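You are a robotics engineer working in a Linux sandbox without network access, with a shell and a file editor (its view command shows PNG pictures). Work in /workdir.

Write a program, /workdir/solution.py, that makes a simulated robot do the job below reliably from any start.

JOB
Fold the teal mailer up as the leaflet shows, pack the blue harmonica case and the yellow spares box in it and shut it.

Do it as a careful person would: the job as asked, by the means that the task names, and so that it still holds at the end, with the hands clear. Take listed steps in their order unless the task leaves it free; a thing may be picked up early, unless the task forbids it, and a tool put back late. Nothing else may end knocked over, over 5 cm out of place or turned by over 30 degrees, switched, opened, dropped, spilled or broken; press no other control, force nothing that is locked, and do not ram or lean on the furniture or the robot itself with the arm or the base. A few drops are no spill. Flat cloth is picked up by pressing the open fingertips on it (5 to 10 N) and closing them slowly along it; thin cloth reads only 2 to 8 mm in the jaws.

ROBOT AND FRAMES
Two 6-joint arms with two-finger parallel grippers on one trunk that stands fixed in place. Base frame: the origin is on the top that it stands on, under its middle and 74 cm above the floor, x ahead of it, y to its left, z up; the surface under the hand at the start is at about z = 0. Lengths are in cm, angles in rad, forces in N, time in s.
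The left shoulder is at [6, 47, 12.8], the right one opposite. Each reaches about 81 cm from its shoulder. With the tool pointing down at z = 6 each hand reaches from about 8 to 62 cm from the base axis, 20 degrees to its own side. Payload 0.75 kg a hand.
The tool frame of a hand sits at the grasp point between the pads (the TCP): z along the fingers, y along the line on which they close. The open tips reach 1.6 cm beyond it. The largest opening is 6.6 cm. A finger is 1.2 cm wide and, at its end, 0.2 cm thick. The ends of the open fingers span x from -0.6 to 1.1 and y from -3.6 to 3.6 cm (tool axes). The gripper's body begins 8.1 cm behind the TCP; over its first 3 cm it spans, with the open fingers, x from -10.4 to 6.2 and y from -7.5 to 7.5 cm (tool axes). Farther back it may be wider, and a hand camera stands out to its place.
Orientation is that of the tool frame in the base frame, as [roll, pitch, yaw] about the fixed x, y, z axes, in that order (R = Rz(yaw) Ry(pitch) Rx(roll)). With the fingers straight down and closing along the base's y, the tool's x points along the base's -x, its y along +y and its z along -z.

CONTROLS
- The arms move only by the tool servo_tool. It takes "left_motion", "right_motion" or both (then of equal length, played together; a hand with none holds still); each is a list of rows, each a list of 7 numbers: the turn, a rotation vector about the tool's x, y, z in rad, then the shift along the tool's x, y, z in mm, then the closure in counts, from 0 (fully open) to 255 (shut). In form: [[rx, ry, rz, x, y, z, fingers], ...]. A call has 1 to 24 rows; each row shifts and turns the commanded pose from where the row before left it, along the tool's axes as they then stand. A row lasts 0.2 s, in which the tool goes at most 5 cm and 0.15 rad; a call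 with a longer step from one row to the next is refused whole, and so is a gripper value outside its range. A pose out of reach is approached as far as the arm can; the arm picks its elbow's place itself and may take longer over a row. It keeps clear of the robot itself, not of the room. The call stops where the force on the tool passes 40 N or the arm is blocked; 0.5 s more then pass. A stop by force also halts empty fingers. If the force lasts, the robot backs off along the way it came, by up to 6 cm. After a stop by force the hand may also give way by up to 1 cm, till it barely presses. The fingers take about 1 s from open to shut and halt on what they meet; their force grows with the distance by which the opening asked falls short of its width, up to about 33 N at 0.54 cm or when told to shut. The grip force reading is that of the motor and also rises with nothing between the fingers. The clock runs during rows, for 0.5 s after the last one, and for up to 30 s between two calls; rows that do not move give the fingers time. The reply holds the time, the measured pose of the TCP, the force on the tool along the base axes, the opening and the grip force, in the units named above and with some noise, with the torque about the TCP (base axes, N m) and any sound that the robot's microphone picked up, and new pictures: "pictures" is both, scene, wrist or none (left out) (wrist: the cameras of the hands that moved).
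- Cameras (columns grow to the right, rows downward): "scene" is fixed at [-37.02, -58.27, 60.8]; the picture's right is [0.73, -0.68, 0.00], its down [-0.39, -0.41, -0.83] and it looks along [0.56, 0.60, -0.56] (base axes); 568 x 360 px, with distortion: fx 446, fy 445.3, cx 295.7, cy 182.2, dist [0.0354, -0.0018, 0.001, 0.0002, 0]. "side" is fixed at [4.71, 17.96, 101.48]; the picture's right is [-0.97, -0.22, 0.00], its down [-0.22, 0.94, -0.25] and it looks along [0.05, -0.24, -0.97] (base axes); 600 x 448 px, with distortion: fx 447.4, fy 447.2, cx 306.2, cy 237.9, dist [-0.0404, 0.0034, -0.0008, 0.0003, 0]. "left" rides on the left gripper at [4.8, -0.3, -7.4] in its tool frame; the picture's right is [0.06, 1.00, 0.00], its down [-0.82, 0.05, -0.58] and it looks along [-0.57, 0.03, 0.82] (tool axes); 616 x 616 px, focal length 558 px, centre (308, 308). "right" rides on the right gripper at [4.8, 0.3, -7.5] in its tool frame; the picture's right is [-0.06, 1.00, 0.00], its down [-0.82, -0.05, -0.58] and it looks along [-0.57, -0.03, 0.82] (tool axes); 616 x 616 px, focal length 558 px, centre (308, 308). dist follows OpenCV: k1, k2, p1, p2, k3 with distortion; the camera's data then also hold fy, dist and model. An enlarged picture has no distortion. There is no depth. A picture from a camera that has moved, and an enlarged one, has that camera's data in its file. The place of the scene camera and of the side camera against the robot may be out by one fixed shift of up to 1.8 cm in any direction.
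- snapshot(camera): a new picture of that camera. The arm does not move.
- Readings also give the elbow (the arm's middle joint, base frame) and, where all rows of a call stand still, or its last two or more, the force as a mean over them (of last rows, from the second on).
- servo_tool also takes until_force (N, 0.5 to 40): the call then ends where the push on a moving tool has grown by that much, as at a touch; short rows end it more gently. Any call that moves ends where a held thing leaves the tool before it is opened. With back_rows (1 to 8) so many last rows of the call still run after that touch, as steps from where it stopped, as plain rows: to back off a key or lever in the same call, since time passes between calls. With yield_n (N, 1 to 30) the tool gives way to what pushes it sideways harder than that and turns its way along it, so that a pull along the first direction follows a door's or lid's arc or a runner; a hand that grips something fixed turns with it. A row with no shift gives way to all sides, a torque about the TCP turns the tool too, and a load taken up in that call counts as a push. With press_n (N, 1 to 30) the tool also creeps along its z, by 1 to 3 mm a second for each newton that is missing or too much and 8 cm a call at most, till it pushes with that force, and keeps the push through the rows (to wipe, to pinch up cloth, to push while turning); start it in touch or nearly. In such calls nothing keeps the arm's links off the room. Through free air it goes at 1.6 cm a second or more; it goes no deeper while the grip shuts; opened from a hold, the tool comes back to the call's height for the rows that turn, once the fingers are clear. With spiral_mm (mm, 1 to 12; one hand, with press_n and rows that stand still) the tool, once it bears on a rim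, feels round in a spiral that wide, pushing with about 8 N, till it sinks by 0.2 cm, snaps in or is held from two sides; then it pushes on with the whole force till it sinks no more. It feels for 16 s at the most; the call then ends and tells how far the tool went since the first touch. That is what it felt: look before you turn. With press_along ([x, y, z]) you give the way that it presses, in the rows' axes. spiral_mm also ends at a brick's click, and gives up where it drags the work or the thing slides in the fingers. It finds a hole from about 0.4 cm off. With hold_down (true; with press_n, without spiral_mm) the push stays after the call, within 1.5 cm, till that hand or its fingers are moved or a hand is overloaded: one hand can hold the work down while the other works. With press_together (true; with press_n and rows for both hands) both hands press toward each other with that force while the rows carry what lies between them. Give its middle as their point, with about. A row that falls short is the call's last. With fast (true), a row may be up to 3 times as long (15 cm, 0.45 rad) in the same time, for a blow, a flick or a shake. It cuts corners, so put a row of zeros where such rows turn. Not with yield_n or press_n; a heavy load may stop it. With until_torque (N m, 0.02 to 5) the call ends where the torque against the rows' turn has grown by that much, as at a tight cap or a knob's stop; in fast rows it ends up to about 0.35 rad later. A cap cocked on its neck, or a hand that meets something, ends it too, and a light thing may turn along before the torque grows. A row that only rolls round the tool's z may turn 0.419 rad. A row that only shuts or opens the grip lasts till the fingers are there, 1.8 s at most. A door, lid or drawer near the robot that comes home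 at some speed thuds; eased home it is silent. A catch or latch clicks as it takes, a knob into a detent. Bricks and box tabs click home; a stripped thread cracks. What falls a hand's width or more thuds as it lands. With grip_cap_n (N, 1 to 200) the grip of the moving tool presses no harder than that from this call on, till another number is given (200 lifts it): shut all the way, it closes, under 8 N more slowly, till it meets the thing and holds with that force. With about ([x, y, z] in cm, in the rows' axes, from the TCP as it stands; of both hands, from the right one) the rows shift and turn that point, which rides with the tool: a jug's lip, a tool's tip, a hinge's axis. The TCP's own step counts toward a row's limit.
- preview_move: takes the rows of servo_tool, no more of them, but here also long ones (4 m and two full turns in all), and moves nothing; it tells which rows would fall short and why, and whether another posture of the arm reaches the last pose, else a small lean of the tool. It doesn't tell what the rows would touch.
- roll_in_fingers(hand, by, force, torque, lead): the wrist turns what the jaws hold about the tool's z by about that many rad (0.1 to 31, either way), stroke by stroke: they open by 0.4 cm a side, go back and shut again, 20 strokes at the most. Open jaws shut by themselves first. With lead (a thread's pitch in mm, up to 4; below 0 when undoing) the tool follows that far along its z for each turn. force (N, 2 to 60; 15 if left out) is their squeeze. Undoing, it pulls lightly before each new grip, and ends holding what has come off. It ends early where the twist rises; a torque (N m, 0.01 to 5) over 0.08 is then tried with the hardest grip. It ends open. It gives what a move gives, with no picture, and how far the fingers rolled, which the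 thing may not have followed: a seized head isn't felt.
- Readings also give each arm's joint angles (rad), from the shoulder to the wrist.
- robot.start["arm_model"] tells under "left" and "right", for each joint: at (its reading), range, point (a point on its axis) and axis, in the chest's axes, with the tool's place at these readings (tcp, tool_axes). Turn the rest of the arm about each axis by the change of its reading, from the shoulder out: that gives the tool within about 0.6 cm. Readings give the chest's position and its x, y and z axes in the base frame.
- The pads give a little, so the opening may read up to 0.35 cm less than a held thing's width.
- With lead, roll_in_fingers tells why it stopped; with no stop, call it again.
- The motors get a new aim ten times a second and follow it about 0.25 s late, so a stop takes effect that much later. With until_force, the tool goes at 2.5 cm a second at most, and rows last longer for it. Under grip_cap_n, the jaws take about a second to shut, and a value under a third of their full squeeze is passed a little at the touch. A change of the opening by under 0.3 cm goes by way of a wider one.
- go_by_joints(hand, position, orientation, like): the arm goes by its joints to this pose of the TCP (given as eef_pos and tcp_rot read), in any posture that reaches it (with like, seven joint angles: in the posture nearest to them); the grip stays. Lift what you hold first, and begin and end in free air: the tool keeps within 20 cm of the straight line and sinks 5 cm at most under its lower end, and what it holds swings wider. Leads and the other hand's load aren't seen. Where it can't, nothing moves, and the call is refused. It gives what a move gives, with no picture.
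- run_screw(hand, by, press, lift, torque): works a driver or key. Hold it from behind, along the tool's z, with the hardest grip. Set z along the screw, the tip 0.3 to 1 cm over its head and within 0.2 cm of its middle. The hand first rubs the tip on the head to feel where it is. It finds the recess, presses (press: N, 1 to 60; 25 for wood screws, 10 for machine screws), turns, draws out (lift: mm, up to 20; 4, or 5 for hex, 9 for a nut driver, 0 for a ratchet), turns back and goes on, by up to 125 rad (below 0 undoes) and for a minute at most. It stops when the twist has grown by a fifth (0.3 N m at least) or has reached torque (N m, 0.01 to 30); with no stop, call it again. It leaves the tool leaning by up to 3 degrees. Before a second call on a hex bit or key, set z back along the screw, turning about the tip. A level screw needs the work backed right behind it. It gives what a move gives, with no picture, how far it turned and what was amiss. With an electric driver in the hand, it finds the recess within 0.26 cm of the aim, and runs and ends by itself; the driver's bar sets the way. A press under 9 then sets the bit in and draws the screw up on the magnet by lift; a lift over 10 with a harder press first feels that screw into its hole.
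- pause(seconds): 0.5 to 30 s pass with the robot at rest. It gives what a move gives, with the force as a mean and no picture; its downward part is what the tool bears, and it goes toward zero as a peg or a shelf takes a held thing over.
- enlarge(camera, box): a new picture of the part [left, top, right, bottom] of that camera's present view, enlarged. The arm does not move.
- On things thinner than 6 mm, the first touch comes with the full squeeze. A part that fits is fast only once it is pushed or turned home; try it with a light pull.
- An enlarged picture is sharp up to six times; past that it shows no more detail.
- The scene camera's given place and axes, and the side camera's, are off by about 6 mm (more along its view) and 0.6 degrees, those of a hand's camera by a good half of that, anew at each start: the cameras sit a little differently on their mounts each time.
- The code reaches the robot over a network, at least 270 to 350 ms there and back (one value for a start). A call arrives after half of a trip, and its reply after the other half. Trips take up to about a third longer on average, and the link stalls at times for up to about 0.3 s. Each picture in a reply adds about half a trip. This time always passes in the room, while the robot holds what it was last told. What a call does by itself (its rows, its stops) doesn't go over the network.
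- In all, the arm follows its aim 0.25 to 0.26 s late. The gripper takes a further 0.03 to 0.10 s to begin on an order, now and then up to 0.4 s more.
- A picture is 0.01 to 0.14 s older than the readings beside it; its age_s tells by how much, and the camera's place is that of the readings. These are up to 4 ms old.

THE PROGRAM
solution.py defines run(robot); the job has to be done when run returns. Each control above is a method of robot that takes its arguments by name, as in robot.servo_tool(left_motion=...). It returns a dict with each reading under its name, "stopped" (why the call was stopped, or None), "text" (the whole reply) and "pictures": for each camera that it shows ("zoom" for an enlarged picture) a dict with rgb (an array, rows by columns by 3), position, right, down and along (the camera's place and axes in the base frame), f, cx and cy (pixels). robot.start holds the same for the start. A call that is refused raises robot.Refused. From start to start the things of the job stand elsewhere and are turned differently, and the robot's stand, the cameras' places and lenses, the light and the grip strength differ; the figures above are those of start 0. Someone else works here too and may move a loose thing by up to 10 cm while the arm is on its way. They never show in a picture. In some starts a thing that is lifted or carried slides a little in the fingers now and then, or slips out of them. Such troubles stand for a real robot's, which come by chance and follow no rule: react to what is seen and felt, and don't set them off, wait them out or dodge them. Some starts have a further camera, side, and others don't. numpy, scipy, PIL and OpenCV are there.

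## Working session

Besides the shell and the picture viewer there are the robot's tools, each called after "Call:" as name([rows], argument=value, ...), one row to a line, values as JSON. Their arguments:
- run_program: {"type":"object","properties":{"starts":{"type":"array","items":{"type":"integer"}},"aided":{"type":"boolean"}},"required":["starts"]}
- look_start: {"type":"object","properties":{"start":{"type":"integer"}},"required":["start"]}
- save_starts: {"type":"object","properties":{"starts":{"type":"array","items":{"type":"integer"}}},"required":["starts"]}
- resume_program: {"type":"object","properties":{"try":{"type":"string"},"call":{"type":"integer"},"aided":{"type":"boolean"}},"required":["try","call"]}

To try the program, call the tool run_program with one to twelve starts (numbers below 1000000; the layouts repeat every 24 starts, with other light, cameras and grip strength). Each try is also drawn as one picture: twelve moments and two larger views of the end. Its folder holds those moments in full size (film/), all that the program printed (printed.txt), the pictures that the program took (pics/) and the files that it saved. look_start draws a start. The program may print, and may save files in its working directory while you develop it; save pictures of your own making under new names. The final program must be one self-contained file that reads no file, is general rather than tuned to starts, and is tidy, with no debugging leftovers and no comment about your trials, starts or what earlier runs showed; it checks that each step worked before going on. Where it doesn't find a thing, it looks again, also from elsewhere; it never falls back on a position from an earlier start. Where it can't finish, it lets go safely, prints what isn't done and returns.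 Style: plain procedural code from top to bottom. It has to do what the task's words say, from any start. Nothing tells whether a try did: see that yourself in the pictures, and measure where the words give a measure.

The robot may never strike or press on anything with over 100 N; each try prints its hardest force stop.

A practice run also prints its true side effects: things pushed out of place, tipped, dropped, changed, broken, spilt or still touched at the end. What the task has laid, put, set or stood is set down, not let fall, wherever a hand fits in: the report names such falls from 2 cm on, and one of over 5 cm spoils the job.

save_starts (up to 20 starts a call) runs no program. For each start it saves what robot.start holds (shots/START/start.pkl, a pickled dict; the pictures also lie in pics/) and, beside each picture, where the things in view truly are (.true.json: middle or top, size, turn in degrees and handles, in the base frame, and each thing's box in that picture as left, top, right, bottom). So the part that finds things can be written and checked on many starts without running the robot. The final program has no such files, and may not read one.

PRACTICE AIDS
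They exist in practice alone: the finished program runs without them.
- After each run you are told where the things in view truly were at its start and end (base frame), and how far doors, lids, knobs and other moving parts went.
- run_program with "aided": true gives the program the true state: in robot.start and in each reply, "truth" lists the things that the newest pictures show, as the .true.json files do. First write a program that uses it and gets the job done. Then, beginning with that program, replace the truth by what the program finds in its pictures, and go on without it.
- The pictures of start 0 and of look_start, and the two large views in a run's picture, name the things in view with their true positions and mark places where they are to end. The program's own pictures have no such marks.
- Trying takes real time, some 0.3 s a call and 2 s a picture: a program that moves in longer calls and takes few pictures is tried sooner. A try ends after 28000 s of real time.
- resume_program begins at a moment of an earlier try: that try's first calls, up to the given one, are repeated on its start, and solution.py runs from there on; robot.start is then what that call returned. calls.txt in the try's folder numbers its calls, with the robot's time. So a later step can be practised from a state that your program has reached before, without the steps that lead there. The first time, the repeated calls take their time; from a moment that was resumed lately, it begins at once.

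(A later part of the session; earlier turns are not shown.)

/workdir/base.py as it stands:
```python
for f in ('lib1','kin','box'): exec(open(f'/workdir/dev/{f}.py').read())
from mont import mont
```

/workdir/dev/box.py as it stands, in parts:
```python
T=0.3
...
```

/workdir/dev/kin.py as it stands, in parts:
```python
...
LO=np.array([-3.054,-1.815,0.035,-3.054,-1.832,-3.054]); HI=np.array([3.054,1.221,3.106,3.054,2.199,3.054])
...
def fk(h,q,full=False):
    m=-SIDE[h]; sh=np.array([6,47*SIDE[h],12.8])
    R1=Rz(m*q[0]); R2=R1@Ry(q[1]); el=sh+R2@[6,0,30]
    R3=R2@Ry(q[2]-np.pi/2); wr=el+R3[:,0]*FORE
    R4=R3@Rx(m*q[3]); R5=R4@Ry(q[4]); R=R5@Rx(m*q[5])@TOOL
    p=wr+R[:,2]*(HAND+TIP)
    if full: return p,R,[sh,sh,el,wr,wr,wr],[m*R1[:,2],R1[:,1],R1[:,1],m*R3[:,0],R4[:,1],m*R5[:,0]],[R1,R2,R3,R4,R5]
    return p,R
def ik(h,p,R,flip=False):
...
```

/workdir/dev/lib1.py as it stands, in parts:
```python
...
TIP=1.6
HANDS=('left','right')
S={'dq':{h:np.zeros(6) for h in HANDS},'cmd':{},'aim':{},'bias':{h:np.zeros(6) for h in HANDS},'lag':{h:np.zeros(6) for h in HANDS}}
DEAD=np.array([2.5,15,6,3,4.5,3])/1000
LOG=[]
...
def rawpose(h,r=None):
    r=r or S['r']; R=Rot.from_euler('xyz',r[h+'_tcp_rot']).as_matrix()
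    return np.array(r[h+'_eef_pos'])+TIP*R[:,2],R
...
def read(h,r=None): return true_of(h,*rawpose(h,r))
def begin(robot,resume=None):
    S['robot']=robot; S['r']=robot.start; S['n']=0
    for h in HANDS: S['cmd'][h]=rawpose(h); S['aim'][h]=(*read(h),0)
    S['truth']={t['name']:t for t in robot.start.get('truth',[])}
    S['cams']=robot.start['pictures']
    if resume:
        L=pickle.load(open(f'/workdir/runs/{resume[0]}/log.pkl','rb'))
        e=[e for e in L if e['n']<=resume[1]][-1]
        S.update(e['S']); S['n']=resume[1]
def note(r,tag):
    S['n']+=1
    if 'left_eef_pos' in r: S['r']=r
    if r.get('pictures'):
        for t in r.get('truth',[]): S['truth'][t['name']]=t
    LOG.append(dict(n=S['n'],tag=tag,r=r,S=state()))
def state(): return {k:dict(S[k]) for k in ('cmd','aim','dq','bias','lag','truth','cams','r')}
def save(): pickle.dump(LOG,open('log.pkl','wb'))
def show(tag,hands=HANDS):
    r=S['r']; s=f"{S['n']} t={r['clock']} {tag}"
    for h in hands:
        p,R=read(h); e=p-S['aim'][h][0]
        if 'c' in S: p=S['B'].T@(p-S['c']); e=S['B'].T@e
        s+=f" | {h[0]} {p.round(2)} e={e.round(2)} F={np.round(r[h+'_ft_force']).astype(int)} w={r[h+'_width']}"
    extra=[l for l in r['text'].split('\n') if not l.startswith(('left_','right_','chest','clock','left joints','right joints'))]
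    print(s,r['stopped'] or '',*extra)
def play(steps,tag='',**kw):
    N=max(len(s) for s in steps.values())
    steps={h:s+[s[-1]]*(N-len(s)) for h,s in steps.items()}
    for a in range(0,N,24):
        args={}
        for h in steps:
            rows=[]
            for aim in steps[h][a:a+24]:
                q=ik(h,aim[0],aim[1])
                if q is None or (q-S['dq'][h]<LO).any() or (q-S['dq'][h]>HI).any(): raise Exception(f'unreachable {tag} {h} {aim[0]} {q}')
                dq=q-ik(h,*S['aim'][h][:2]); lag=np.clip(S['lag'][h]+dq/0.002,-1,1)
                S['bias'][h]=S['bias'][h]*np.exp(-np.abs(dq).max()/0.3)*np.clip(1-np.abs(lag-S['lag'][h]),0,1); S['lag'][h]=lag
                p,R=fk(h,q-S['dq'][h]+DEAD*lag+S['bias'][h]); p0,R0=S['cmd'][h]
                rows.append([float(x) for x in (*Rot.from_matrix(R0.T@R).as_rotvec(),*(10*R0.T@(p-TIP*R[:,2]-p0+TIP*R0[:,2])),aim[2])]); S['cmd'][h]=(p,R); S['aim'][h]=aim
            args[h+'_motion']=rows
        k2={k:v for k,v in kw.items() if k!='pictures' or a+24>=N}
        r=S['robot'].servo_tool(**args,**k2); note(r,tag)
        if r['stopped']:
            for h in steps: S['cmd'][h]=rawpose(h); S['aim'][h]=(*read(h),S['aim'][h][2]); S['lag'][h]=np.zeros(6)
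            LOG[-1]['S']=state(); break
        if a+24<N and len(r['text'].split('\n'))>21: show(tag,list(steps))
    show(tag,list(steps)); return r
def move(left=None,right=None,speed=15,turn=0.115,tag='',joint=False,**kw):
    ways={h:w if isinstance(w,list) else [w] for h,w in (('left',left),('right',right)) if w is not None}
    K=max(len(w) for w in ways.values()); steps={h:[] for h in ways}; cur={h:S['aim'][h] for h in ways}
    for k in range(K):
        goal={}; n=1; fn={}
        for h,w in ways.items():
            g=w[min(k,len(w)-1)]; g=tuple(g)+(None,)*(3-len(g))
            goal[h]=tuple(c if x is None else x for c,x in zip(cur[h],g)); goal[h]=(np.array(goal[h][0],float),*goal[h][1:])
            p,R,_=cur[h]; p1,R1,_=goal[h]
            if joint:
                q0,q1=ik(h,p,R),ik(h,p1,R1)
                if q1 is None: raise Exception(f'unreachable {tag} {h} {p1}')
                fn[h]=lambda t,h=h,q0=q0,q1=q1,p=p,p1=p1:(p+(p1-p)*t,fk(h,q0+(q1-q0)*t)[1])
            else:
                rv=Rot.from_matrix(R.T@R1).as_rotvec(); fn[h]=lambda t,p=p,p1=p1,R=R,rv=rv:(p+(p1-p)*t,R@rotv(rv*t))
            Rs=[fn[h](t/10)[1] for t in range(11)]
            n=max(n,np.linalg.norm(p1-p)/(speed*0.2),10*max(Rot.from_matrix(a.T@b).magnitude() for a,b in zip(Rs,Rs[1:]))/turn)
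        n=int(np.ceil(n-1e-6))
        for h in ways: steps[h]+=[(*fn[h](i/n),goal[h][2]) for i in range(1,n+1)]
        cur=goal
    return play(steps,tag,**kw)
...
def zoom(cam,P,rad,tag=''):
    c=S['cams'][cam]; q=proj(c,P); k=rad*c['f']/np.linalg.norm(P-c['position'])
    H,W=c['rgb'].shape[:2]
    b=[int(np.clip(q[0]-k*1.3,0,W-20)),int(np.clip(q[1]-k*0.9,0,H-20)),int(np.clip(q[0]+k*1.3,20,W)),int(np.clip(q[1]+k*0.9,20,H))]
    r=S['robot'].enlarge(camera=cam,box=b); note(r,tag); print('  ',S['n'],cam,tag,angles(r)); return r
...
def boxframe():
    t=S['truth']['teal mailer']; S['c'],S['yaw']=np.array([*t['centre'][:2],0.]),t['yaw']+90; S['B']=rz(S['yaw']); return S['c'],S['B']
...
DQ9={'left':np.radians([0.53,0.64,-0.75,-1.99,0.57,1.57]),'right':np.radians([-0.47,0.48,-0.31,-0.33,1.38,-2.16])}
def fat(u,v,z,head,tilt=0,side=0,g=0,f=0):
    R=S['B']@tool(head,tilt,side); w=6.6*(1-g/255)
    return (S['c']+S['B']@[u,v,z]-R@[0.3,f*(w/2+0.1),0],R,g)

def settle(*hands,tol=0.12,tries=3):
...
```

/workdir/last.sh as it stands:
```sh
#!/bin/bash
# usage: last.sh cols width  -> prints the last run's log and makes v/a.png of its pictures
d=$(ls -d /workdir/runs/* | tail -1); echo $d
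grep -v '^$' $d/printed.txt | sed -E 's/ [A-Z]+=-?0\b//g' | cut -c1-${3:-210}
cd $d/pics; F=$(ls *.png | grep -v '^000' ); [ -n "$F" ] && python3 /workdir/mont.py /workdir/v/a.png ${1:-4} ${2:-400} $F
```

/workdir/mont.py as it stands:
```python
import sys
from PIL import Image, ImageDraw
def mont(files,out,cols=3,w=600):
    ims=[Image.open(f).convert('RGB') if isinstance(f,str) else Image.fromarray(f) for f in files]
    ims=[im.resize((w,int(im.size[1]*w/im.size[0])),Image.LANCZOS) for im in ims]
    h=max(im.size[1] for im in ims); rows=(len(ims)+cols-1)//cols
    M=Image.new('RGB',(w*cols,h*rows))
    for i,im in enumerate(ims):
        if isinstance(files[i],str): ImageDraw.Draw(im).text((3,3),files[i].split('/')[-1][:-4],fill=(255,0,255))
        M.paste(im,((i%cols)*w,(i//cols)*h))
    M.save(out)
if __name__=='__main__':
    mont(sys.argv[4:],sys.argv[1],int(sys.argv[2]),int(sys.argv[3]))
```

Call:
run_program(starts=[9], aided=true)

```text
start 9: the program ran to its end; ended at 63 s after 35 calls; force stops 0; side effects: harp mailer back is still touched; picture: runs/009_start9/film.png
truly, at the start (base frame, cm): teal mailer middle [12.3, -14.1, 0.2], turned -93.0 degrees; blue harmonica case middle [12.8, 26.3, 1.8], turned -109.0 degrees; teal mailer inside top [12.7, -14.2, 0.3], turned -93.0 degrees; yellow spares box middle [6.0, 28.7, 1.3], turned -109.0 degrees; teal mailer left lid wing middle [31.2, -3.1, 0.2], turned to 0.0 degrees (shut 90.0, open 0.0); teal mailer lid middle [30.7, -15.0, 0.2], turned to -0.0 degrees (shut 90.0, open 0.0); teal mailer tuck flap middle [39.5, -15.5, 0.2], turned to -0.0 degrees (shut 90.0, open 0.0); teal mailer left back ear middle [22.0, -2.1, 0.2], turned to 0.0 degrees (shut 90.0, open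 0.0); mailer leaflet middle [55.9, -16.1, 13.3], turned -106.0 degrees; teal mailer back wall middle [21.6, -14.6, 0.2], turned to -0.0 degrees (shut 90.0, open 0.0); teal mailer right lid wing middle [30.1, -26.9, 0.2], turned to 0.0 degrees (shut 90.0, open 0.0); teal mailer left outer wall middle [13.0, -0.2, 0.2], turned to -0.0 degrees (shut 90.0, open 0.0); teal mailer right back ear middle [20.8, -27.1, 0.2], turned to 0.0 degrees (shut 90.0, open 0.0); teal mailer left wall top middle [13.2, 3.8, 0.2], turned to 0.0 degrees (shut 90.0, open 0.0); teal mailer left inner wall middle [13.4, 7.7, 0.2], turned to 0.0 degrees (shut 90.0, open 0.0); red patch lead middle [41.2, 24.2, 0.3]
truly, at the end (base frame, cm): teal mailer middle [13.2, -13.2, 0.2], turned -97.0 degrees; blue harmonica case middle [12.8, 26.3, 1.8], turned -109.0 degrees; teal mailer inside top [13.6, -13.2, 0.3], turned -97.0 degrees; yellow spares box middle [6.0, 28.7, 1.3], turned -109.0 degrees; teal mailer lid middle [31.5, -15.5, 0.2], turned to 0.1 degrees (shut 90.0, open 0.0); teal mailer right lid wing middle [29.9, -27.3, 0.2], turned to 0.5 degrees (shut 90.0, open 0.0); teal mailer left lid wing middle [32.7, -5.4, 2.7], turned to 69.6 degrees (shut 90.0, open 0.0); teal mailer back wall middle [22.4, -14.3, 0.2], turned to -0.1 degrees (shut 90.0, open 0.0); teal mailer right back ear middle [20.7, -26.7, 0.2], turned to 0.4 degrees (shut 90.0, open 0.0); teal mailer left back ear middle [23.8, -1.9, 0.2], turned to 0.2 degrees (shut 90.0, open 0.0); teal mailer tuck flap middle [40.2, -16.6, 0.2], turned to 0.0 degrees (shut 90.0, open 0.0); teal mailer right outer wall middle [11.4, -27.0, 0.2], turned to 0.0 degrees (shut 90.0, open 0.0); teal mailer left wall top middle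 [15.4, 4.7, 0.2], turned to -0.0 degrees (shut 90.0, open 0.0); teal mailer left outer wall middle [14.9, 0.7, 0.2], turned to -0.0 degrees (shut 90.0, open 0.0); teal mailer left inner wall middle [15.9, 8.6, 0.2], turned to -0.0 degrees (shut 90.0, open 0.0); teal mailer right wall top middle [10.9, -31.0, 0.2], turned to -0.0 degrees (shut 90.0, open 0.0)
truly, parts that move: teal mailer left lid wing turns from 90 (shut) to 0 (open) degrees: 0 at the start, 0 to 132.9 on the way, 69.6 at the end; teal mailer lid turns from 90 (shut) to 0 (open) degrees: -0 at the start, -0 to 0.3 on the way, 0.1 at the end; teal mailer tuck flap turns from 90 (shut) to 0 (open) degrees: -0 at the start, -0 to 0.1 on the way, 0 at the end; teal mailer left back ear turns from 90 (shut) to 0 (open) degrees: 0 at the start, 0 to 0.2 on the way, 0.2 at the end; teal mailer back wall turns from 90 (shut) to 0 (open) degrees: -0 at the start, -0.1 to -0 on the way, -0.1 at the end; teal mailer right lid wing turns from 90 (shut) to 0 (open) degrees: 0 at the start, 0 to 0.5 on the way, 0.5 at the end; teal mailer left outer wall turns from 90 (shut) to 0 (open) degrees: -0 at the start, -0 to -0 on the way, -0 at the end; teal mailer right back ear turns from 90 (shut) to 0 (open) degrees: 0 at the start, 0 to 0.4 on the way, 0.4 at the end
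```

```bash
cd /workdir && bash last.sh
```

```text
/workdir/runs/009_start9
1 t=3.7  | l [19.64 16.   10.34] e=[-0.06  0.09 -0.34] F=[ 3 -2  5] w=6.61 | r [13.03 -6.89  6.19] e=[0.03 0.11 0.19] F=[ 9 10 -1] w=6.61 
2 t=6.7  | l [19.68 14.46  3.18] e=[-0.02  0.06 -0.5 ] F=[-4  6  3] w=6.61 | r [16.05 -6.03  1.44] e=[ 0.05 -0.03  0.14] F=[-7 -9  2] w=6.61 
3 t=8.0 settle | l [19.61 14.5   3.1 ] e=[-0.09  0.09 -0.58] F=[ 6 -7 -6] w=6.61 | r [16.   -5.93  1.3 ] e=[0.   0.07 0.  ] F=[-5 -8  0] w=6.61 
4 t=9.3 settle | l [19.66 14.35  3.41] e=[-0.04 -0.06 -0.27] F=[ 4 -4 -6] w=6.61 
5 t=10.5 settle | l [19.68 14.4   3.61] e=[-0.02 -0.01 -0.07] F=[ 2 -6 -9] w=6.61 
6 t=11.8 z0.3 | l [19.69 14.42  2.77] e=[-0.01  0.02 -0.21] F=[ 0 -1  7] w=6.58 | r [15.93 -5.94  0.38] e=[-0.07  0.06  0.18] F=[ 0  0 13] w=6.61 
7 t=13.1 z0 | l [19.74 14.35  2.76] e=[ 0.04 -0.06  0.08] F=[-1  2 11] w=6.55 | r [15.96 -5.81  0.38] e=[-0.04  0.19  0.48] F=[-2 -6 19] w=6.58 
8 t=14.2 z-0.3 | l [19.78 14.33  2.75] e=[ 0.08 -0.07  0.38] F=[-2  4 14] w=6.52 | r [16.   -5.71  0.36] e=[0.   0.29 0.76] F=[-3 -8 24] w=6.58 
9 t=15.6 v15.8 | l [19.99 13.98  2.75] e=[0.29 0.28 0.27] F=[-11  18  12] w=6.55 
10 t=16.7 v15.5 | l [20.08 13.77  2.75] e=[0.38 0.36 0.27] F=[-11  23  14] w=6.58 
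11 t=17.7 v15.2 | l [20.12 13.72  2.76] e=[0.42 0.61 0.28] F=[-14  32  18] w=6.61 
12 t=18.9  | l [20.12 13.68  2.76] e=[ 0.42  0.58 -0.22] F=[-3 16 -1] w=6.61 
   13 side up  box[12.4, -13.9, 0.2] yaw-3.0 tilt0
14 t=20.7  | l [20.16 13.68  2.75] e=[ 0.46  0.67 -0.73] F=[ 1  9 -6] w=6.61 
   15 side up  box[12.4, -13.9, 0.2] yaw-3.0 tilt0
16 t=22.6  | l [20.18 13.65  2.95] e=[ 0.48  0.85 -1.23] F=[ 2  8 -9] w=6.61 
   17 side up  box[12.4, -13.9, 0.2] yaw-3.0 tilt0 LLW=2
18 t=24.5  | l [20.26 13.55  3.27] e=[ 0.56  1.24 -1.91] F=[-2 15 -8] w=6.61 
   19 side up  box[12.5, -13.8, 0.2] yaw-3.0 tilt0 LLW=6
20 t=26.5  | l [21.09 13.22  3.6 ] e=[ 1.39  1.91 -1.58] F=[-9 36  6] w=6.61 
   21 side up  box[12.9, -13.5, 0.2] yaw-5.0 tilt0 LLW=9
22 t=28.8  | l [21.93 12.62  4.57] e=[ 2.23  2.21 -1.41] F=[-4 34  5] w=6.61 
   23 side up  box[13.2, -13.2, 0.2] yaw-7.0 tilt0 LLW=18
24 t=31.1  | l [19.5  14.97  3.42] e=[-0.2   0.07 -0.76] F=[ 10 -12  -7] w=6.61 
   25 side off  box[13.1, -13.3, 0.2] yaw-7.0 tilt0 LLW=2
26 t=34.7  | l [19.72  7.6   6.18] e=[ 0.02  0.4  -1.  ] F=[-8 16  1] w=6.61 
   27 side 90  box[13.1, -13.2, 0.2] yaw-7.0 tilt0 LLW=79
28 t=37.6  | l [19.5  14.97  4.94] e=[-0.2   0.06 -0.74] F=[ 10 -13  -5] w=6.61 
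   29 side off  box[13.1, -13.2, 0.2] yaw-7.0 tilt0 LLW=39
30 t=42.1  | l [19.66  4.21  5.72] e=[-0.04  0.3  -0.96] F=[-10  18   4] w=6.61 
   31 side 130  box[13.2, -13.2, 0.2] yaw-7.0 tilt0 LLW=133
32 t=46.0  | l [19.51 14.92  4.91] e=[-0.19  0.01 -0.77] F=[ 10 -12  -5] w=6.61 
   33 side off  box[13.2, -13.2, 0.2] yaw-7.0 tilt0 LLW=70
   35 side wait  box[13.2, -13.2, 0.2] yaw-7.0 tilt0 LLW=70
```

```bash
cd /workdir && cat > an5.py <<'EOF'
from base import *
import sys
L=pickle.load(open(f'runs/{sys.argv[1]}/log.pkl','rb')); h=sys.argv[2]
prev=None
for e in L:
    if 'left_eef_pos' not in e['r']: continue
    qc=ik(h,*e['S']['cmd'][h]); qm=ik(h,*rawpose(h,e['r']))
    p,R,pts,ax,_=fk(h,qm,True); p=p-TIP*R[:,2]
    tau=np.array([ax[j]@(np.cross((p-pts[j])/100,e['r'][h+'_ft_force'])+e['r'][h+'_torque']) for j in range(6)])
    print(e['n'],qm,e['S']['lag'][h].round(0).astype(int),((qc-qm)*1000).round().astype(int),tau.round(1))
EOF
python3 an5.py 009_start9 left; MUJOCO_GL=osmesa python3 -c "
import mujoco
m=mujoco.MjModel.from_xml_string('<mujoco><worldbody><geom size=\"1\"/></worldbody></mujoco>')
r=mujoco.Renderer(m); print('ok')" 2>&1 | tail -1;  MUJOCO_GL=egl python3 -c "
import mujoco
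m=mujoco.MjModel.from_xml_string('<mujoco><worldbody><geom size=\"1\"/></worldbody></mujoco>')
r=mujoco.Renderer(m); print('ok')" 2>&1 | tail -1
```

```text
1 [ 0.8   0.3   1.83  1.2   0.66 -0.11] [ 1  1  1  1 -1 -1] [ 3 10  6  9 -8 -3] [-0.8 -2.6 -2.7  0.6 -0.2 -0.1]
2 [ 0.83  0.47  1.84  1.45  0.59 -0.39] [ 1  1  0  1 -1 -1] [ 3  5 -1  2 -4  0] [ 0.3 -1.   1.2 -0.3  0.9  0. ]
3 [ 0.83  0.47  1.84  1.44  0.59 -0.38] [ 1 -1  0  1 -1  1] [  2 -25  -1   6  -2  -2] [-0.7  2.1 -1.2  0.2 -1.1 -0.1]
4 [ 0.83  0.46  1.84  1.45  0.58 -0.38] [ 1 -1  0  1 -1 -1] [ -1 -29   0   4   3  -6] [-0.7  2.8  0.1 -0.1 -0.8 -0. ]
5 [ 0.83  0.46  1.84  1.44  0.59 -0.38] [-1 -1  0  1  1 -1] [ -4 -29   0   7   8 -10] [ 0.1  4.   1.  -0.2 -1.1  0.1]
6 [ 0.83  0.48  1.84  1.47  0.58 -0.41] [-1  1  1  1  0 -1] [-3 11  7  5  0 -8] [ 0.3 -3.9 -2.6  0.5  0.5 -0. ]
7 [ 0.83  0.48  1.84  1.48  0.59 -0.42] [-1  1  1  1 -1 -1] [ -2  15   9   5  -5 -11] [ 0.1 -5.4 -2.8  0.6  0.6  0.1]
8 [ 0.83  0.48  1.84  1.49  0.59 -0.44] [-1  1  1  1 -1 -1] [ -1  20   8   3  -7 -12] [-0.2 -6.5 -2.8  0.6  0.7  0.1]
9 [ 0.83  0.49  1.82  1.47  0.59 -0.4 ] [ 1  1 -1 -1 -1  1] [ 12  21  -6   6 -13 -11] [ 0.  -3.9  3.3 -0.8  2.   0.1]
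10 [ 0.83  0.49  1.81  1.46  0.58 -0.39] [ 1  1 -1 -1 -1  1] [ 15  21  -7   8 -13 -10] [-0.9 -4.7  3.9 -0.9  2.2  0.2]
11 [ 0.83  0.5   1.81  1.46  0.58 -0.39] [ 1  1 -1 -1 -1  1] [ 20  25 -13   7 -17  -4] [-2.  -6.   5.3 -1.3  2.6  0.2]
12 [ 0.84  0.49  1.81  1.44  0.58 -0.37] [ 1 -1 -1 -1  0  1] [ 17 -15 -10   9  -7  -5] [-2.9  2.   5.2 -1.3  0.3  0.1]
14 [ 0.84  0.49  1.8   1.42  0.57 -0.35] [ 1 -1 -1 -1  0  1] [ 17 -23 -11   7   2   4] [-2.5  3.7  4.1 -1.1 -0.4 -0. ]
16 [ 0.84  0.49  1.79  1.39  0.57 -0.31] [ 1 -1 -1 -1  1  1] [ 18 -30 -14  10   9   2] [-2.8  5.2  4.6 -1.3 -0.8 -0.1]
18 [ 0.84  0.48  1.78  1.34  0.57 -0.26] [ 1 -1 -1 -1  1  1] [ 23 -36 -22  12   9  10] [-3.8  5.7  7.1 -2.  -0.9 -0. ]
20 [ 0.84  0.49  1.75  1.31  0.56 -0.22] [ 1  1 -1 -1 -1  1] [ 40   6 -27  27   3   9] [-5.3  0.3  9.2 -2.6  1.6 -0. ]
22 [ 0.84  0.49  1.71  1.26  0.56 -0.16] [ 1  1 -1 -1 -1  1] [ 53   6 -23  28   4  12] [-7.7 -0.3  7.4 -2.5  0.7 -0.1]
24 [ 0.82  0.45  1.86  1.43  0.6  -0.37] [-1 -1  1  1  1 -1] [ -4 -29   4   0   4  -3] [-1.5  2.3 -2.9  0.5 -2.3 -0.1]
26 [0.94 0.54 1.57 1.16 0.56 0.02] [ 1  1 -1 -1  0  1] [  4   7 -16   8   5  -1] [ 0.2  0.4  4.6 -0.8  1.9  0.1]
28 [ 0.82  0.42  1.85  1.37  0.61 -0.3 ] [-1 -1  1  1  1 -1] [ -3 -29   5   5   1  -4] [-1.3  1.6 -3.3  0.6 -2.2 -0.1]
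30 [0.98 0.63 1.43 1.08 0.55 0.15] [ 1  1 -1 -1 -1  1] [  3   6 -14   9   0  -8] [ 1.3 -0.9  4.1 -0.6  2.8  0. ]
32 [ 0.82  0.42  1.85  1.37  0.61 -0.3 ] [-1 -1  1  1  1 -1] [ -4 -30   7   3   2  -6] [-1.6  1.7 -3.1  0.6 -2.3 -0. ]
34 [ 0.82  0.41  1.85  1.38  0.61 -0.31] [-1 -1  1  1  1 -1] [ -3 -22  -1  -1   1  -3] [-1.   1.6 -0.7  0.  -1.2 -0.1]
AttributeError: 'NoneType' object has no attribute 'glGetError'
AttributeError: 'NoneType' object has no attribute 'eglQueryString'
```

```bash
cd /workdir && python3 - <<'EOF'
s=open('dev/lib1.py').read()
a=s.index("def play("); b=s.index("def move(")
s=s[:a]+'''def play(steps,tag='',**kw):
    N=max(len(s) for s in steps.values())
    steps={h:s+[s[-1]]*(N-len(s)) for h,s in steps.items()}
    for a in range(0,N,24):
        args={}
        for h in steps:
            rows=[]
            for aim in steps[h][a:a+24]:
                q=ik(h,aim[0],aim[1])
                if q is None or (q-S['dq'][h]<LO).any() or (q-S['dq'][h]>HI).any(): raise Exception(f'unreachable {tag} {h} {aim[0]} {q}')
                dq=q-ik(h,*S['aim'][h][:2]); lag=np.clip(S['lag'][h]+dq/0.002,-1,1)
                S['run'][h]=np.where(np.abs(lag)<1,0,S['run'][h]*(lag==S['lag'][h])+np.abs(dq))
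                S['bias'][h]=S['bias'][h]*np.exp(-np.abs(dq).max()/0.3)*np.clip(1-np.abs(lag-S['lag'][h]),0,1); S['lag'][h]=lag
                p,R,pts,ax,_=fk(h,q,True); push=np.array([ax[j]@np.cross(p-pts[j],aim[3]) for j in range(6)])/100/KP
                p,R=fk(h,q-S['dq'][h]+DEAD*lag+S['bias'][h]+S['sag'][h]+push); p0,R0=S['cmd'][h]
                rows.append([float(x) for x in (*Rot.from_matrix(R0.T@R).as_rotvec(),*(10*R0.T@(p-TIP*R[:,2]-p0+TIP*R0[:,2])),aim[2])]); S['cmd'][h]=(p,R); S['aim'][h]=aim
            args[h+'_motion']=rows
        k2={k:v for k,v in kw.items() if k!='pictures' or a+24>=N}
        r=S['robot'].servo_tool(**args,**k2); note(r,tag)
        if r['stopped']:
            for h in steps: S['cmd'][h]=rawpose(h); S['aim'][h]=(*read(h),S['aim'][h][2],np.zeros(3)); S['lag'][h]=np.zeros(6)
            LOG[-1]['S']=state(); break
        for h in steps:
            if not np.any(S['aim'][h][3]):
                e=ik(h,*S['aim'][h][:2])-ik(h,*read(h))
                S['sag'][h]=np.clip(S['sag'][h]+np.where(S['run'][h]>0.015,e*[.3,.6,.4,.2,.3,.2],0),-0.02,0.02)
        LOG[-1]['S']=state()
        if a+24<N and len(r['text'].split('\\n'))>21: show(tag,list(steps))
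    show(tag,list(steps)); return r
'''+s[b:]
s=s.replace("DEAD=np.array([2.5,15,6,3,4.5,3])/1000","DEAD=np.array([2.5,17,7,3.5,4,3.5])/1000\nKP=np.array([145,200,330,100,133,30.])\nfor k in ('sag','run'): S[k]={h:np.zeros(6) for h in HANDS}")
s=s.replace("('cmd','aim','dq','bias','lag',","('cmd','aim','dq','bias','lag','sag','run',")
s=s.replace("S['aim'][h]=(*read(h),0)","S['aim'][h]=(*read(h),0,np.zeros(3))")
s=s.replace("""g=tuple(g)+(None,)*(3-len(g))""","""g=tuple(g)+(None,)*(4-len(g)); g=(*g[:3],np.zeros(3) if g[3] is None else np.array(g[3],float))""")
s=s.replace("p,R,_=cur[h]; p1,R1,_=goal[h]","p,R=cur[h][:2]; p1,R1=goal[h][:2]")
s=s.replace("(*fn[h](i/n),goal[h][2]) for i","(*fn[h](i/n),goal[h][2],cur[h][3]+(goal[h][3]-cur[h][3])*i/n) for i")
s=s.replace("""def fat(u,v,z,head,tilt=0,side=0,g=0,f=0):""","""def fat(u,v,z,head,tilt=0,side=0,g=0,f=0,F=(0,0,0)):""").replace("0],R,g)\n","0],R,g,S['B']@F)\n")
s+='''
def sind(a): return np.sin(np.radians(a))
def cosd(a): return np.cos(np.radians(a))
'''
open('dev/lib1.py','w').write(s)
EOF
cat > dev/e5.py <<'EOF'
def main(robot):
    S['dq']=DQ9
    begin(robot); c,B=boxframe()
    L=lambda u,v,z,s=-45,F=(0,0,0):fat(u,v,z,0,0,s,255,0,F)
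    H=lambda u,v,z,F=0:fat(u,v,z,180,-15,0,0,0,(0,0,-F))
    look=lambda t='':zoom('side',S['c']+B@[9,4,3],22,t)
    move(left=L(19.4,18,8),right=H(-1,-3,8),joint=True)
    move(left=L(19.4,16.3,1),right=H(-1,-3,1.3)); settle(*HANDS,tol=0.2)
    move(left=L(19.4,16.3,0.1,F=(0,0,-2)),right=H(-1,-3,0.4,15),speed=3)
    move(left=L(19.4,15.6,0.1,F=(0,-7,-1)),speed=2)
    arc=lambda a,r=6.4,F=7:L(19.4,9.2+r*cosd(a),0.12+r*sind(a),F=(0,-F*cosd(a),-F*sind(a)))
    for a in (15,30,45):
        move(left=[arc(b) for b in range(a-12,a+1,3)],speed=3); look(f'pole{a}')
    move(left=[arc(45,7.3,0),L(19.4,16.5,1)],speed=5); look('off')
    move(left=[L(19.4,13.5,1,-55),L(19.4,12,1.5,-57),L(19.4,11,3,-62),L(19,9,5,-67)],speed=4); look('under')
    move(left=[L(17,8,7,-72)],speed=4); look('under')
    move(left=[L(11,8,6.5,-72)],speed=4); look('50')
    move(left=[L(6.4,8,6.7,-70)],speed=4); look('90')
    move(left=[L(11,8,3,-60),L(12,17,4,-55)],speed=5); look('off')
    move(right=H(8,-5,0.4,8),speed=5); look('drag'); boxframe()
    move(right=[(S['aim']['right'][0]+[0,0,4],)])
    move(right=fat(0,-21,3,90,10,0,0),joint=True)
    move(right=fat(0,-21,0.4,90,10,0,0,0,(0,0,-12)),speed=4)
    move(left=[L(12,17,3,-58),L(11,9,2.5,-58)],speed=6)
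    w=lambda a,s:L(5.65+6.6*cosd(a)+0.7*sind(a),8,0.15+6.6*sind(a)-0.3*cosd(a),s)
    move(left=[w(45,-62),w(60,-66),w(75,-66),w(90,-60),w(105,-55),w(120,-50)],speed=4); look('120')
    move(left=[w(135,-45),w(150,-45)],speed=4); look('150')
    move(left=[w(165,-45)],speed=4); look('165')
    move(left=[w(a,-45) for a in (150,135,120,105,90)]+[L(12,12,7)],speed=5); look('off')
EOF
cat dev/lib1.py dev/kin.py dev/box.py dev/e5.py > solution.py
```

```text
(no output)
```

Call:
run_program(starts=[9], aided=true)

```text
start 9: the program ran to its end; ended at 68 s after 39 calls; force stops 0; side effects: none; picture: runs/010_start9/film.png
truly, at the start (base frame, cm): teal mailer middle [12.3, -14.1, 0.2], turned -93.0 degrees; blue harmonica case middle [12.8, 26.3, 1.8], turned -109.0 degrees; teal mailer inside top [12.7, -14.2, 0.3], turned -93.0 degrees; yellow spares box middle [6.0, 28.7, 1.3], turned -109.0 degrees; teal mailer left lid wing middle [31.2, -3.1, 0.2], turned to 0.0 degrees (shut 90.0, open 0.0); teal mailer lid middle [30.7, -15.0, 0.2], turned to -0.0 degrees (shut 90.0, open 0.0); teal mailer tuck flap middle [39.5, -15.5, 0.2], turned to -0.0 degrees (shut 90.0, open 0.0); teal mailer left back ear middle [22.0, -2.1, 0.2], turned to 0.0 degrees (shut 90.0, open 0.0); mailer leaflet middle [55.9, -16.1, 13.3], turned -106.0 degrees; teal mailer back wall middle [21.6, -14.6, 0.2], turned to -0.0 degrees (shut 90.0, open 0.0); teal mailer right lid wing middle [30.1, -26.9, 0.2], turned to 0.0 degrees (shut 90.0, open 0.0); teal mailer left outer wall middle [13.0, -0.2, 0.2], turned to -0.0 degrees (shut 90.0, open 0.0); teal mailer right back ear middle [20.8, -27.1, 0.2], turned to 0.0 degrees (shut 90.0, open 0.0); teal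 mailer left wall top middle [13.2, 3.8, 0.2], turned to 0.0 degrees (shut 90.0, open 0.0); teal mailer left inner wall middle [13.4, 7.7, 0.2], turned to 0.0 degrees (shut 90.0, open 0.0); red patch lead middle [41.2, 24.2, 0.3]
truly, at the end (base frame, cm): teal mailer middle [16.2, -14.9, 0.2], turned -94.0 degrees; blue harmonica case middle [12.8, 26.3, 1.8], turned -109.0 degrees; teal mailer inside top [16.6, -14.9, 0.3], turned -94.0 degrees; yellow spares box middle [6.0, 28.7, 1.3], turned -109.0 degrees; teal mailer right inner wall middle [14.7, -36.7, 0.2], turned to 0.0 degrees (shut 90.0, open 0.0); teal mailer right wall top middle [15.0, -32.8, 0.2], turned to 0.0 degrees (shut 90.0, open 0.0); teal mailer right outer wall middle [15.2, -28.8, 0.2], turned to 0.0 degrees (shut 90.0, open 0.0); teal mailer left back ear middle [26.1, -3.0, 0.2], turned to 0.3 degrees (shut 90.0, open 0.0); teal mailer left lid wing middle [35.3, -5.0, 2.1], turned to 45.4 degrees (shut 90.0, open 0.0); teal mailer right back ear middle [24.5, -28.0, 0.2], turned to 0.0 degrees (shut 90.0, open 0.0); teal mailer right front ear middle [6.2, -26.7, 0.2], turned to 0.0 degrees (shut 90.0, open 0.0); teal mailer left outer wall middle [17.1, -0.9, 0.2], turned to 0.0 degrees (shut 90.0, open 0.0); teal mailer left wall top middle [17.4, 3.1, 0.2], turned to -0.0 degrees (shut 90.0, open 0.0); teal mailer back wall middle [25.5, -15.5, 0.2], turned to -0.0 degrees (shut 90.0, open 0.0); teal mailer lid middle [34.6, -16.1, 0.2], turned to 0.0 degrees (shut 90.0, open 0.0); teal mailer left inner wall middle [17.6, 7.0, 0.2], turned to 0.0 degrees (shut 90.0, open 0.0)
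truly, parts that move: teal mailer left lid wing turns from 90 (shut) to 0 (open) degrees: 0 at the start, 0 to 90.7 on the way, 45.4 at the end; teal mailer lid turns from 90 (shut) to 0 (open) degrees: -0 at the start, -0.2 to 3.7 on the way, 0 at the end; teal mailer tuck flap turns from 90 (shut) to 0 (open) degrees: -0 at the start, -0 to 0.1 on the way, 0.1 at the end; teal mailer left back ear turns from 90 (shut) to 0 (open) degrees: 0 at the start, 0 to 0.3 on the way, 0.3 at the end; teal mailer back wall turns from 90 (shut) to 0 (open) degrees: -0 at the start, -0 to 5.4 on the way, -0 at the end; teal mailer right lid wing turns from 90 (shut) to 0 (open) degrees: 0 at the start, 0 to 0 on the way, 0 at the end; teal mailer left outer wall turns from 90 (shut) to 0 (open) degrees: -0 at the start, -0 to 0.1 on the way, 0 at the end; teal mailer right back ear turns from 90 (shut) to 0 (open) degrees: 0 at the start, 0 to 0 on the way, 0 at the end
```

```bash
cd /workdir && bash last.sh 4 420 170
```

```text
/workdir/runs/010_start9
2 t=7.2  | l [19.71 18.13  7.87] e=[ 0.01  0.13 -0.13] F=[ 4 -1  5] w=0.0 | r [-1.19 -3.06  8.03] e=[ 0.1  -0.06  0.1 ] F=[-1 14 -1] w=6.61 
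3 t=8.8  | l [19.5  16.36  0.77] e=[-0.2   0.06 -0.23] F=[-8  9  5] w=0.0 | r [-1.13 -3.13  1.24] e=[ 0.16 -0.13  0.02] F=[1 1 7] w=6.61 
4 t=10.1 settle | l [19.71 16.25  0.92] e=[ 0.01 -0.05 -0.08] F=[-10   8   4] w=0.0 | r [-1.1  -2.95  1.14] e=[ 0.19  0.05 -0.08] F=[ -1 -11   2] w=6.61 
5 t=11.4 settle | r [-1.38 -2.9   1.27] e=[-0.09  0.1   0.04] F=[  2   1 -12] w=6.61 
6 t=12.7  | l [19.82 16.3   0.1 ] e=[ 0.12 -0.   -0.  ] F=[ 2 -2  7] w=0.0 | r [-1.21 -3.24  0.35] e=[ 0.08 -0.24  0.03] F=[-5 -2 30] w=6.47 
7 t=14.0  | l [19.52 15.61  0.09] e=[-0.18  0.01 -0.01] F=[-7 16  5] w=0.0 
8 t=15.9  | l [19.48 15.5   1.12] e=[-0.22  0.12 -0.65] F=[-2  8 -9] w=0.0 
   9 side pole15  box[12.3, -14.1, 0.2] yaw-3.0 tilt0 LLW=9
10 t=18.2  | l [19.6  15.03  2.46] e=[-0.1   0.29 -0.86] F=[-2  9 -8] w=0.0 
   11 side pole30  box[12.4, -14.1, 0.2] yaw-3.0 tilt0 LLW=22
12 t=20.6  | l [19.64 14.03  4.06] e=[-0.06  0.3  -0.59] F=[-3  8 -5] w=0.0 
   13 side pole45  box[12.4, -14.1, 0.2] yaw-4.0 tilt0 LLW=38
14 t=23.3  | l [19.71 16.53  1.04] e=[0.01 0.03 0.04] F=[ 2 -4  5] w=0.0 
   15 side off  box[12.4, -14.1, 0.2] yaw-4.0 tilt0 LLW=15
16 t=27.3  | l [19.54  9.29  4.46] e=[ 0.24  0.29 -0.54] F=[-9 13  4] w=0.0 
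   17 side under  box[12.7, -14.4, 0.2] yaw-6.0 tilt0 BW=3 LLW=74
18 t=29.5  | l [17.6   8.24  6.56] e=[ 0.3   0.24 -0.44] F=[ 11 -12  -8] w=0.0 
   19 side under  box[12.7, -14.4, 0.2] yaw-6.0 tilt0 BW=5 LLW=91 L=4
20 t=32.4  | l [11.31  8.03  6.59] e=[0.01 0.03 0.09] F=[  8 -11 -10] w=0.0 
   21 side 50  box[12.7, -14.4, 0.2] yaw-6.0 tilt0 LLW=46
22 t=35.0  | l [6.81 7.99 6.63] e=[ 0.11 -0.01 -0.07] F=[  5 -10  -9] w=0.0 
   23 side 90  box[12.7, -14.4, 0.2] yaw-6.0 tilt0 LLW=46
24 t=39.6  | l [12.17 16.82  4.24] e=[-0.13 -0.18  0.24] F=[  7 -12  -7] w=0.0 
   25 side off  box[12.7, -14.4, 0.2] yaw-6.0 tilt0 LLW=46
26 t=43.1  | r [ 7.8  -5.19  0.38] e=[ 0.09 -0.19  0.06] F=[0 8 0] w=6.61 
   27 side drag  box[16.2, -14.9, 0.2] yaw-4.0 tilt0 LLW=45
28 t=44.9  | r [ 3.84 -4.42  4.48] e=[-0.01 -0.08  0.16] F=[ 1  1 -9] w=6.61 
29 t=48.9  | r [  0.25 -19.59   3.41] e=[0.25 1.11 0.36] F=[ 8 11 -4] w=6.61  right hand out of reach, approached as far as the arm can: row 15 (row 15: the arm would mee
30 t=50.0  | r [  0.23 -19.62   3.4 ] e=[0.23 1.09 2.95] F=[ 8 10 -3] w=6.58  right hand out of reach, approached as far as the arm can: row 1 (row 1: the arm would meet 
31 t=53.1  | l [11.06  9.03  2.43] e=[-0.24  0.03 -0.07] F=[-6 12  4] w=0.0 
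32 t=57.7  | l [3.17 7.96 5.74] e=[-0.09 -0.04 -0.28] F=[ 1  2 -6] w=0.0 
   33 side 120  box[16.2, -14.9, 0.2] yaw-4.0 tilt0 LLW=45
34 t=60.2  | l [0.51 7.99 3.82] e=[-0.07 -0.01  0.11] F=[ 2 -1  3] w=0.0 
   35 side 150  box[16.2, -14.9, 0.2] yaw-4.0 tilt0
36 t=62.3  | l [-0.2   8.07  2.2 ] e=[0.04 0.07 0.05] F=[ 2 -3  4] w=0.0 
   37 side 165  box[16.2, -14.9, 0.2] yaw-4.0 tilt0
38 t=67.0  | l [12.15 12.04  6.68] e=[-0.15  0.04 -0.32] F=[-1  0 -7] w=0.0 
   39 side off  box[16.2, -14.9, 0.2] yaw-4.0 tilt0 LLW=45
```

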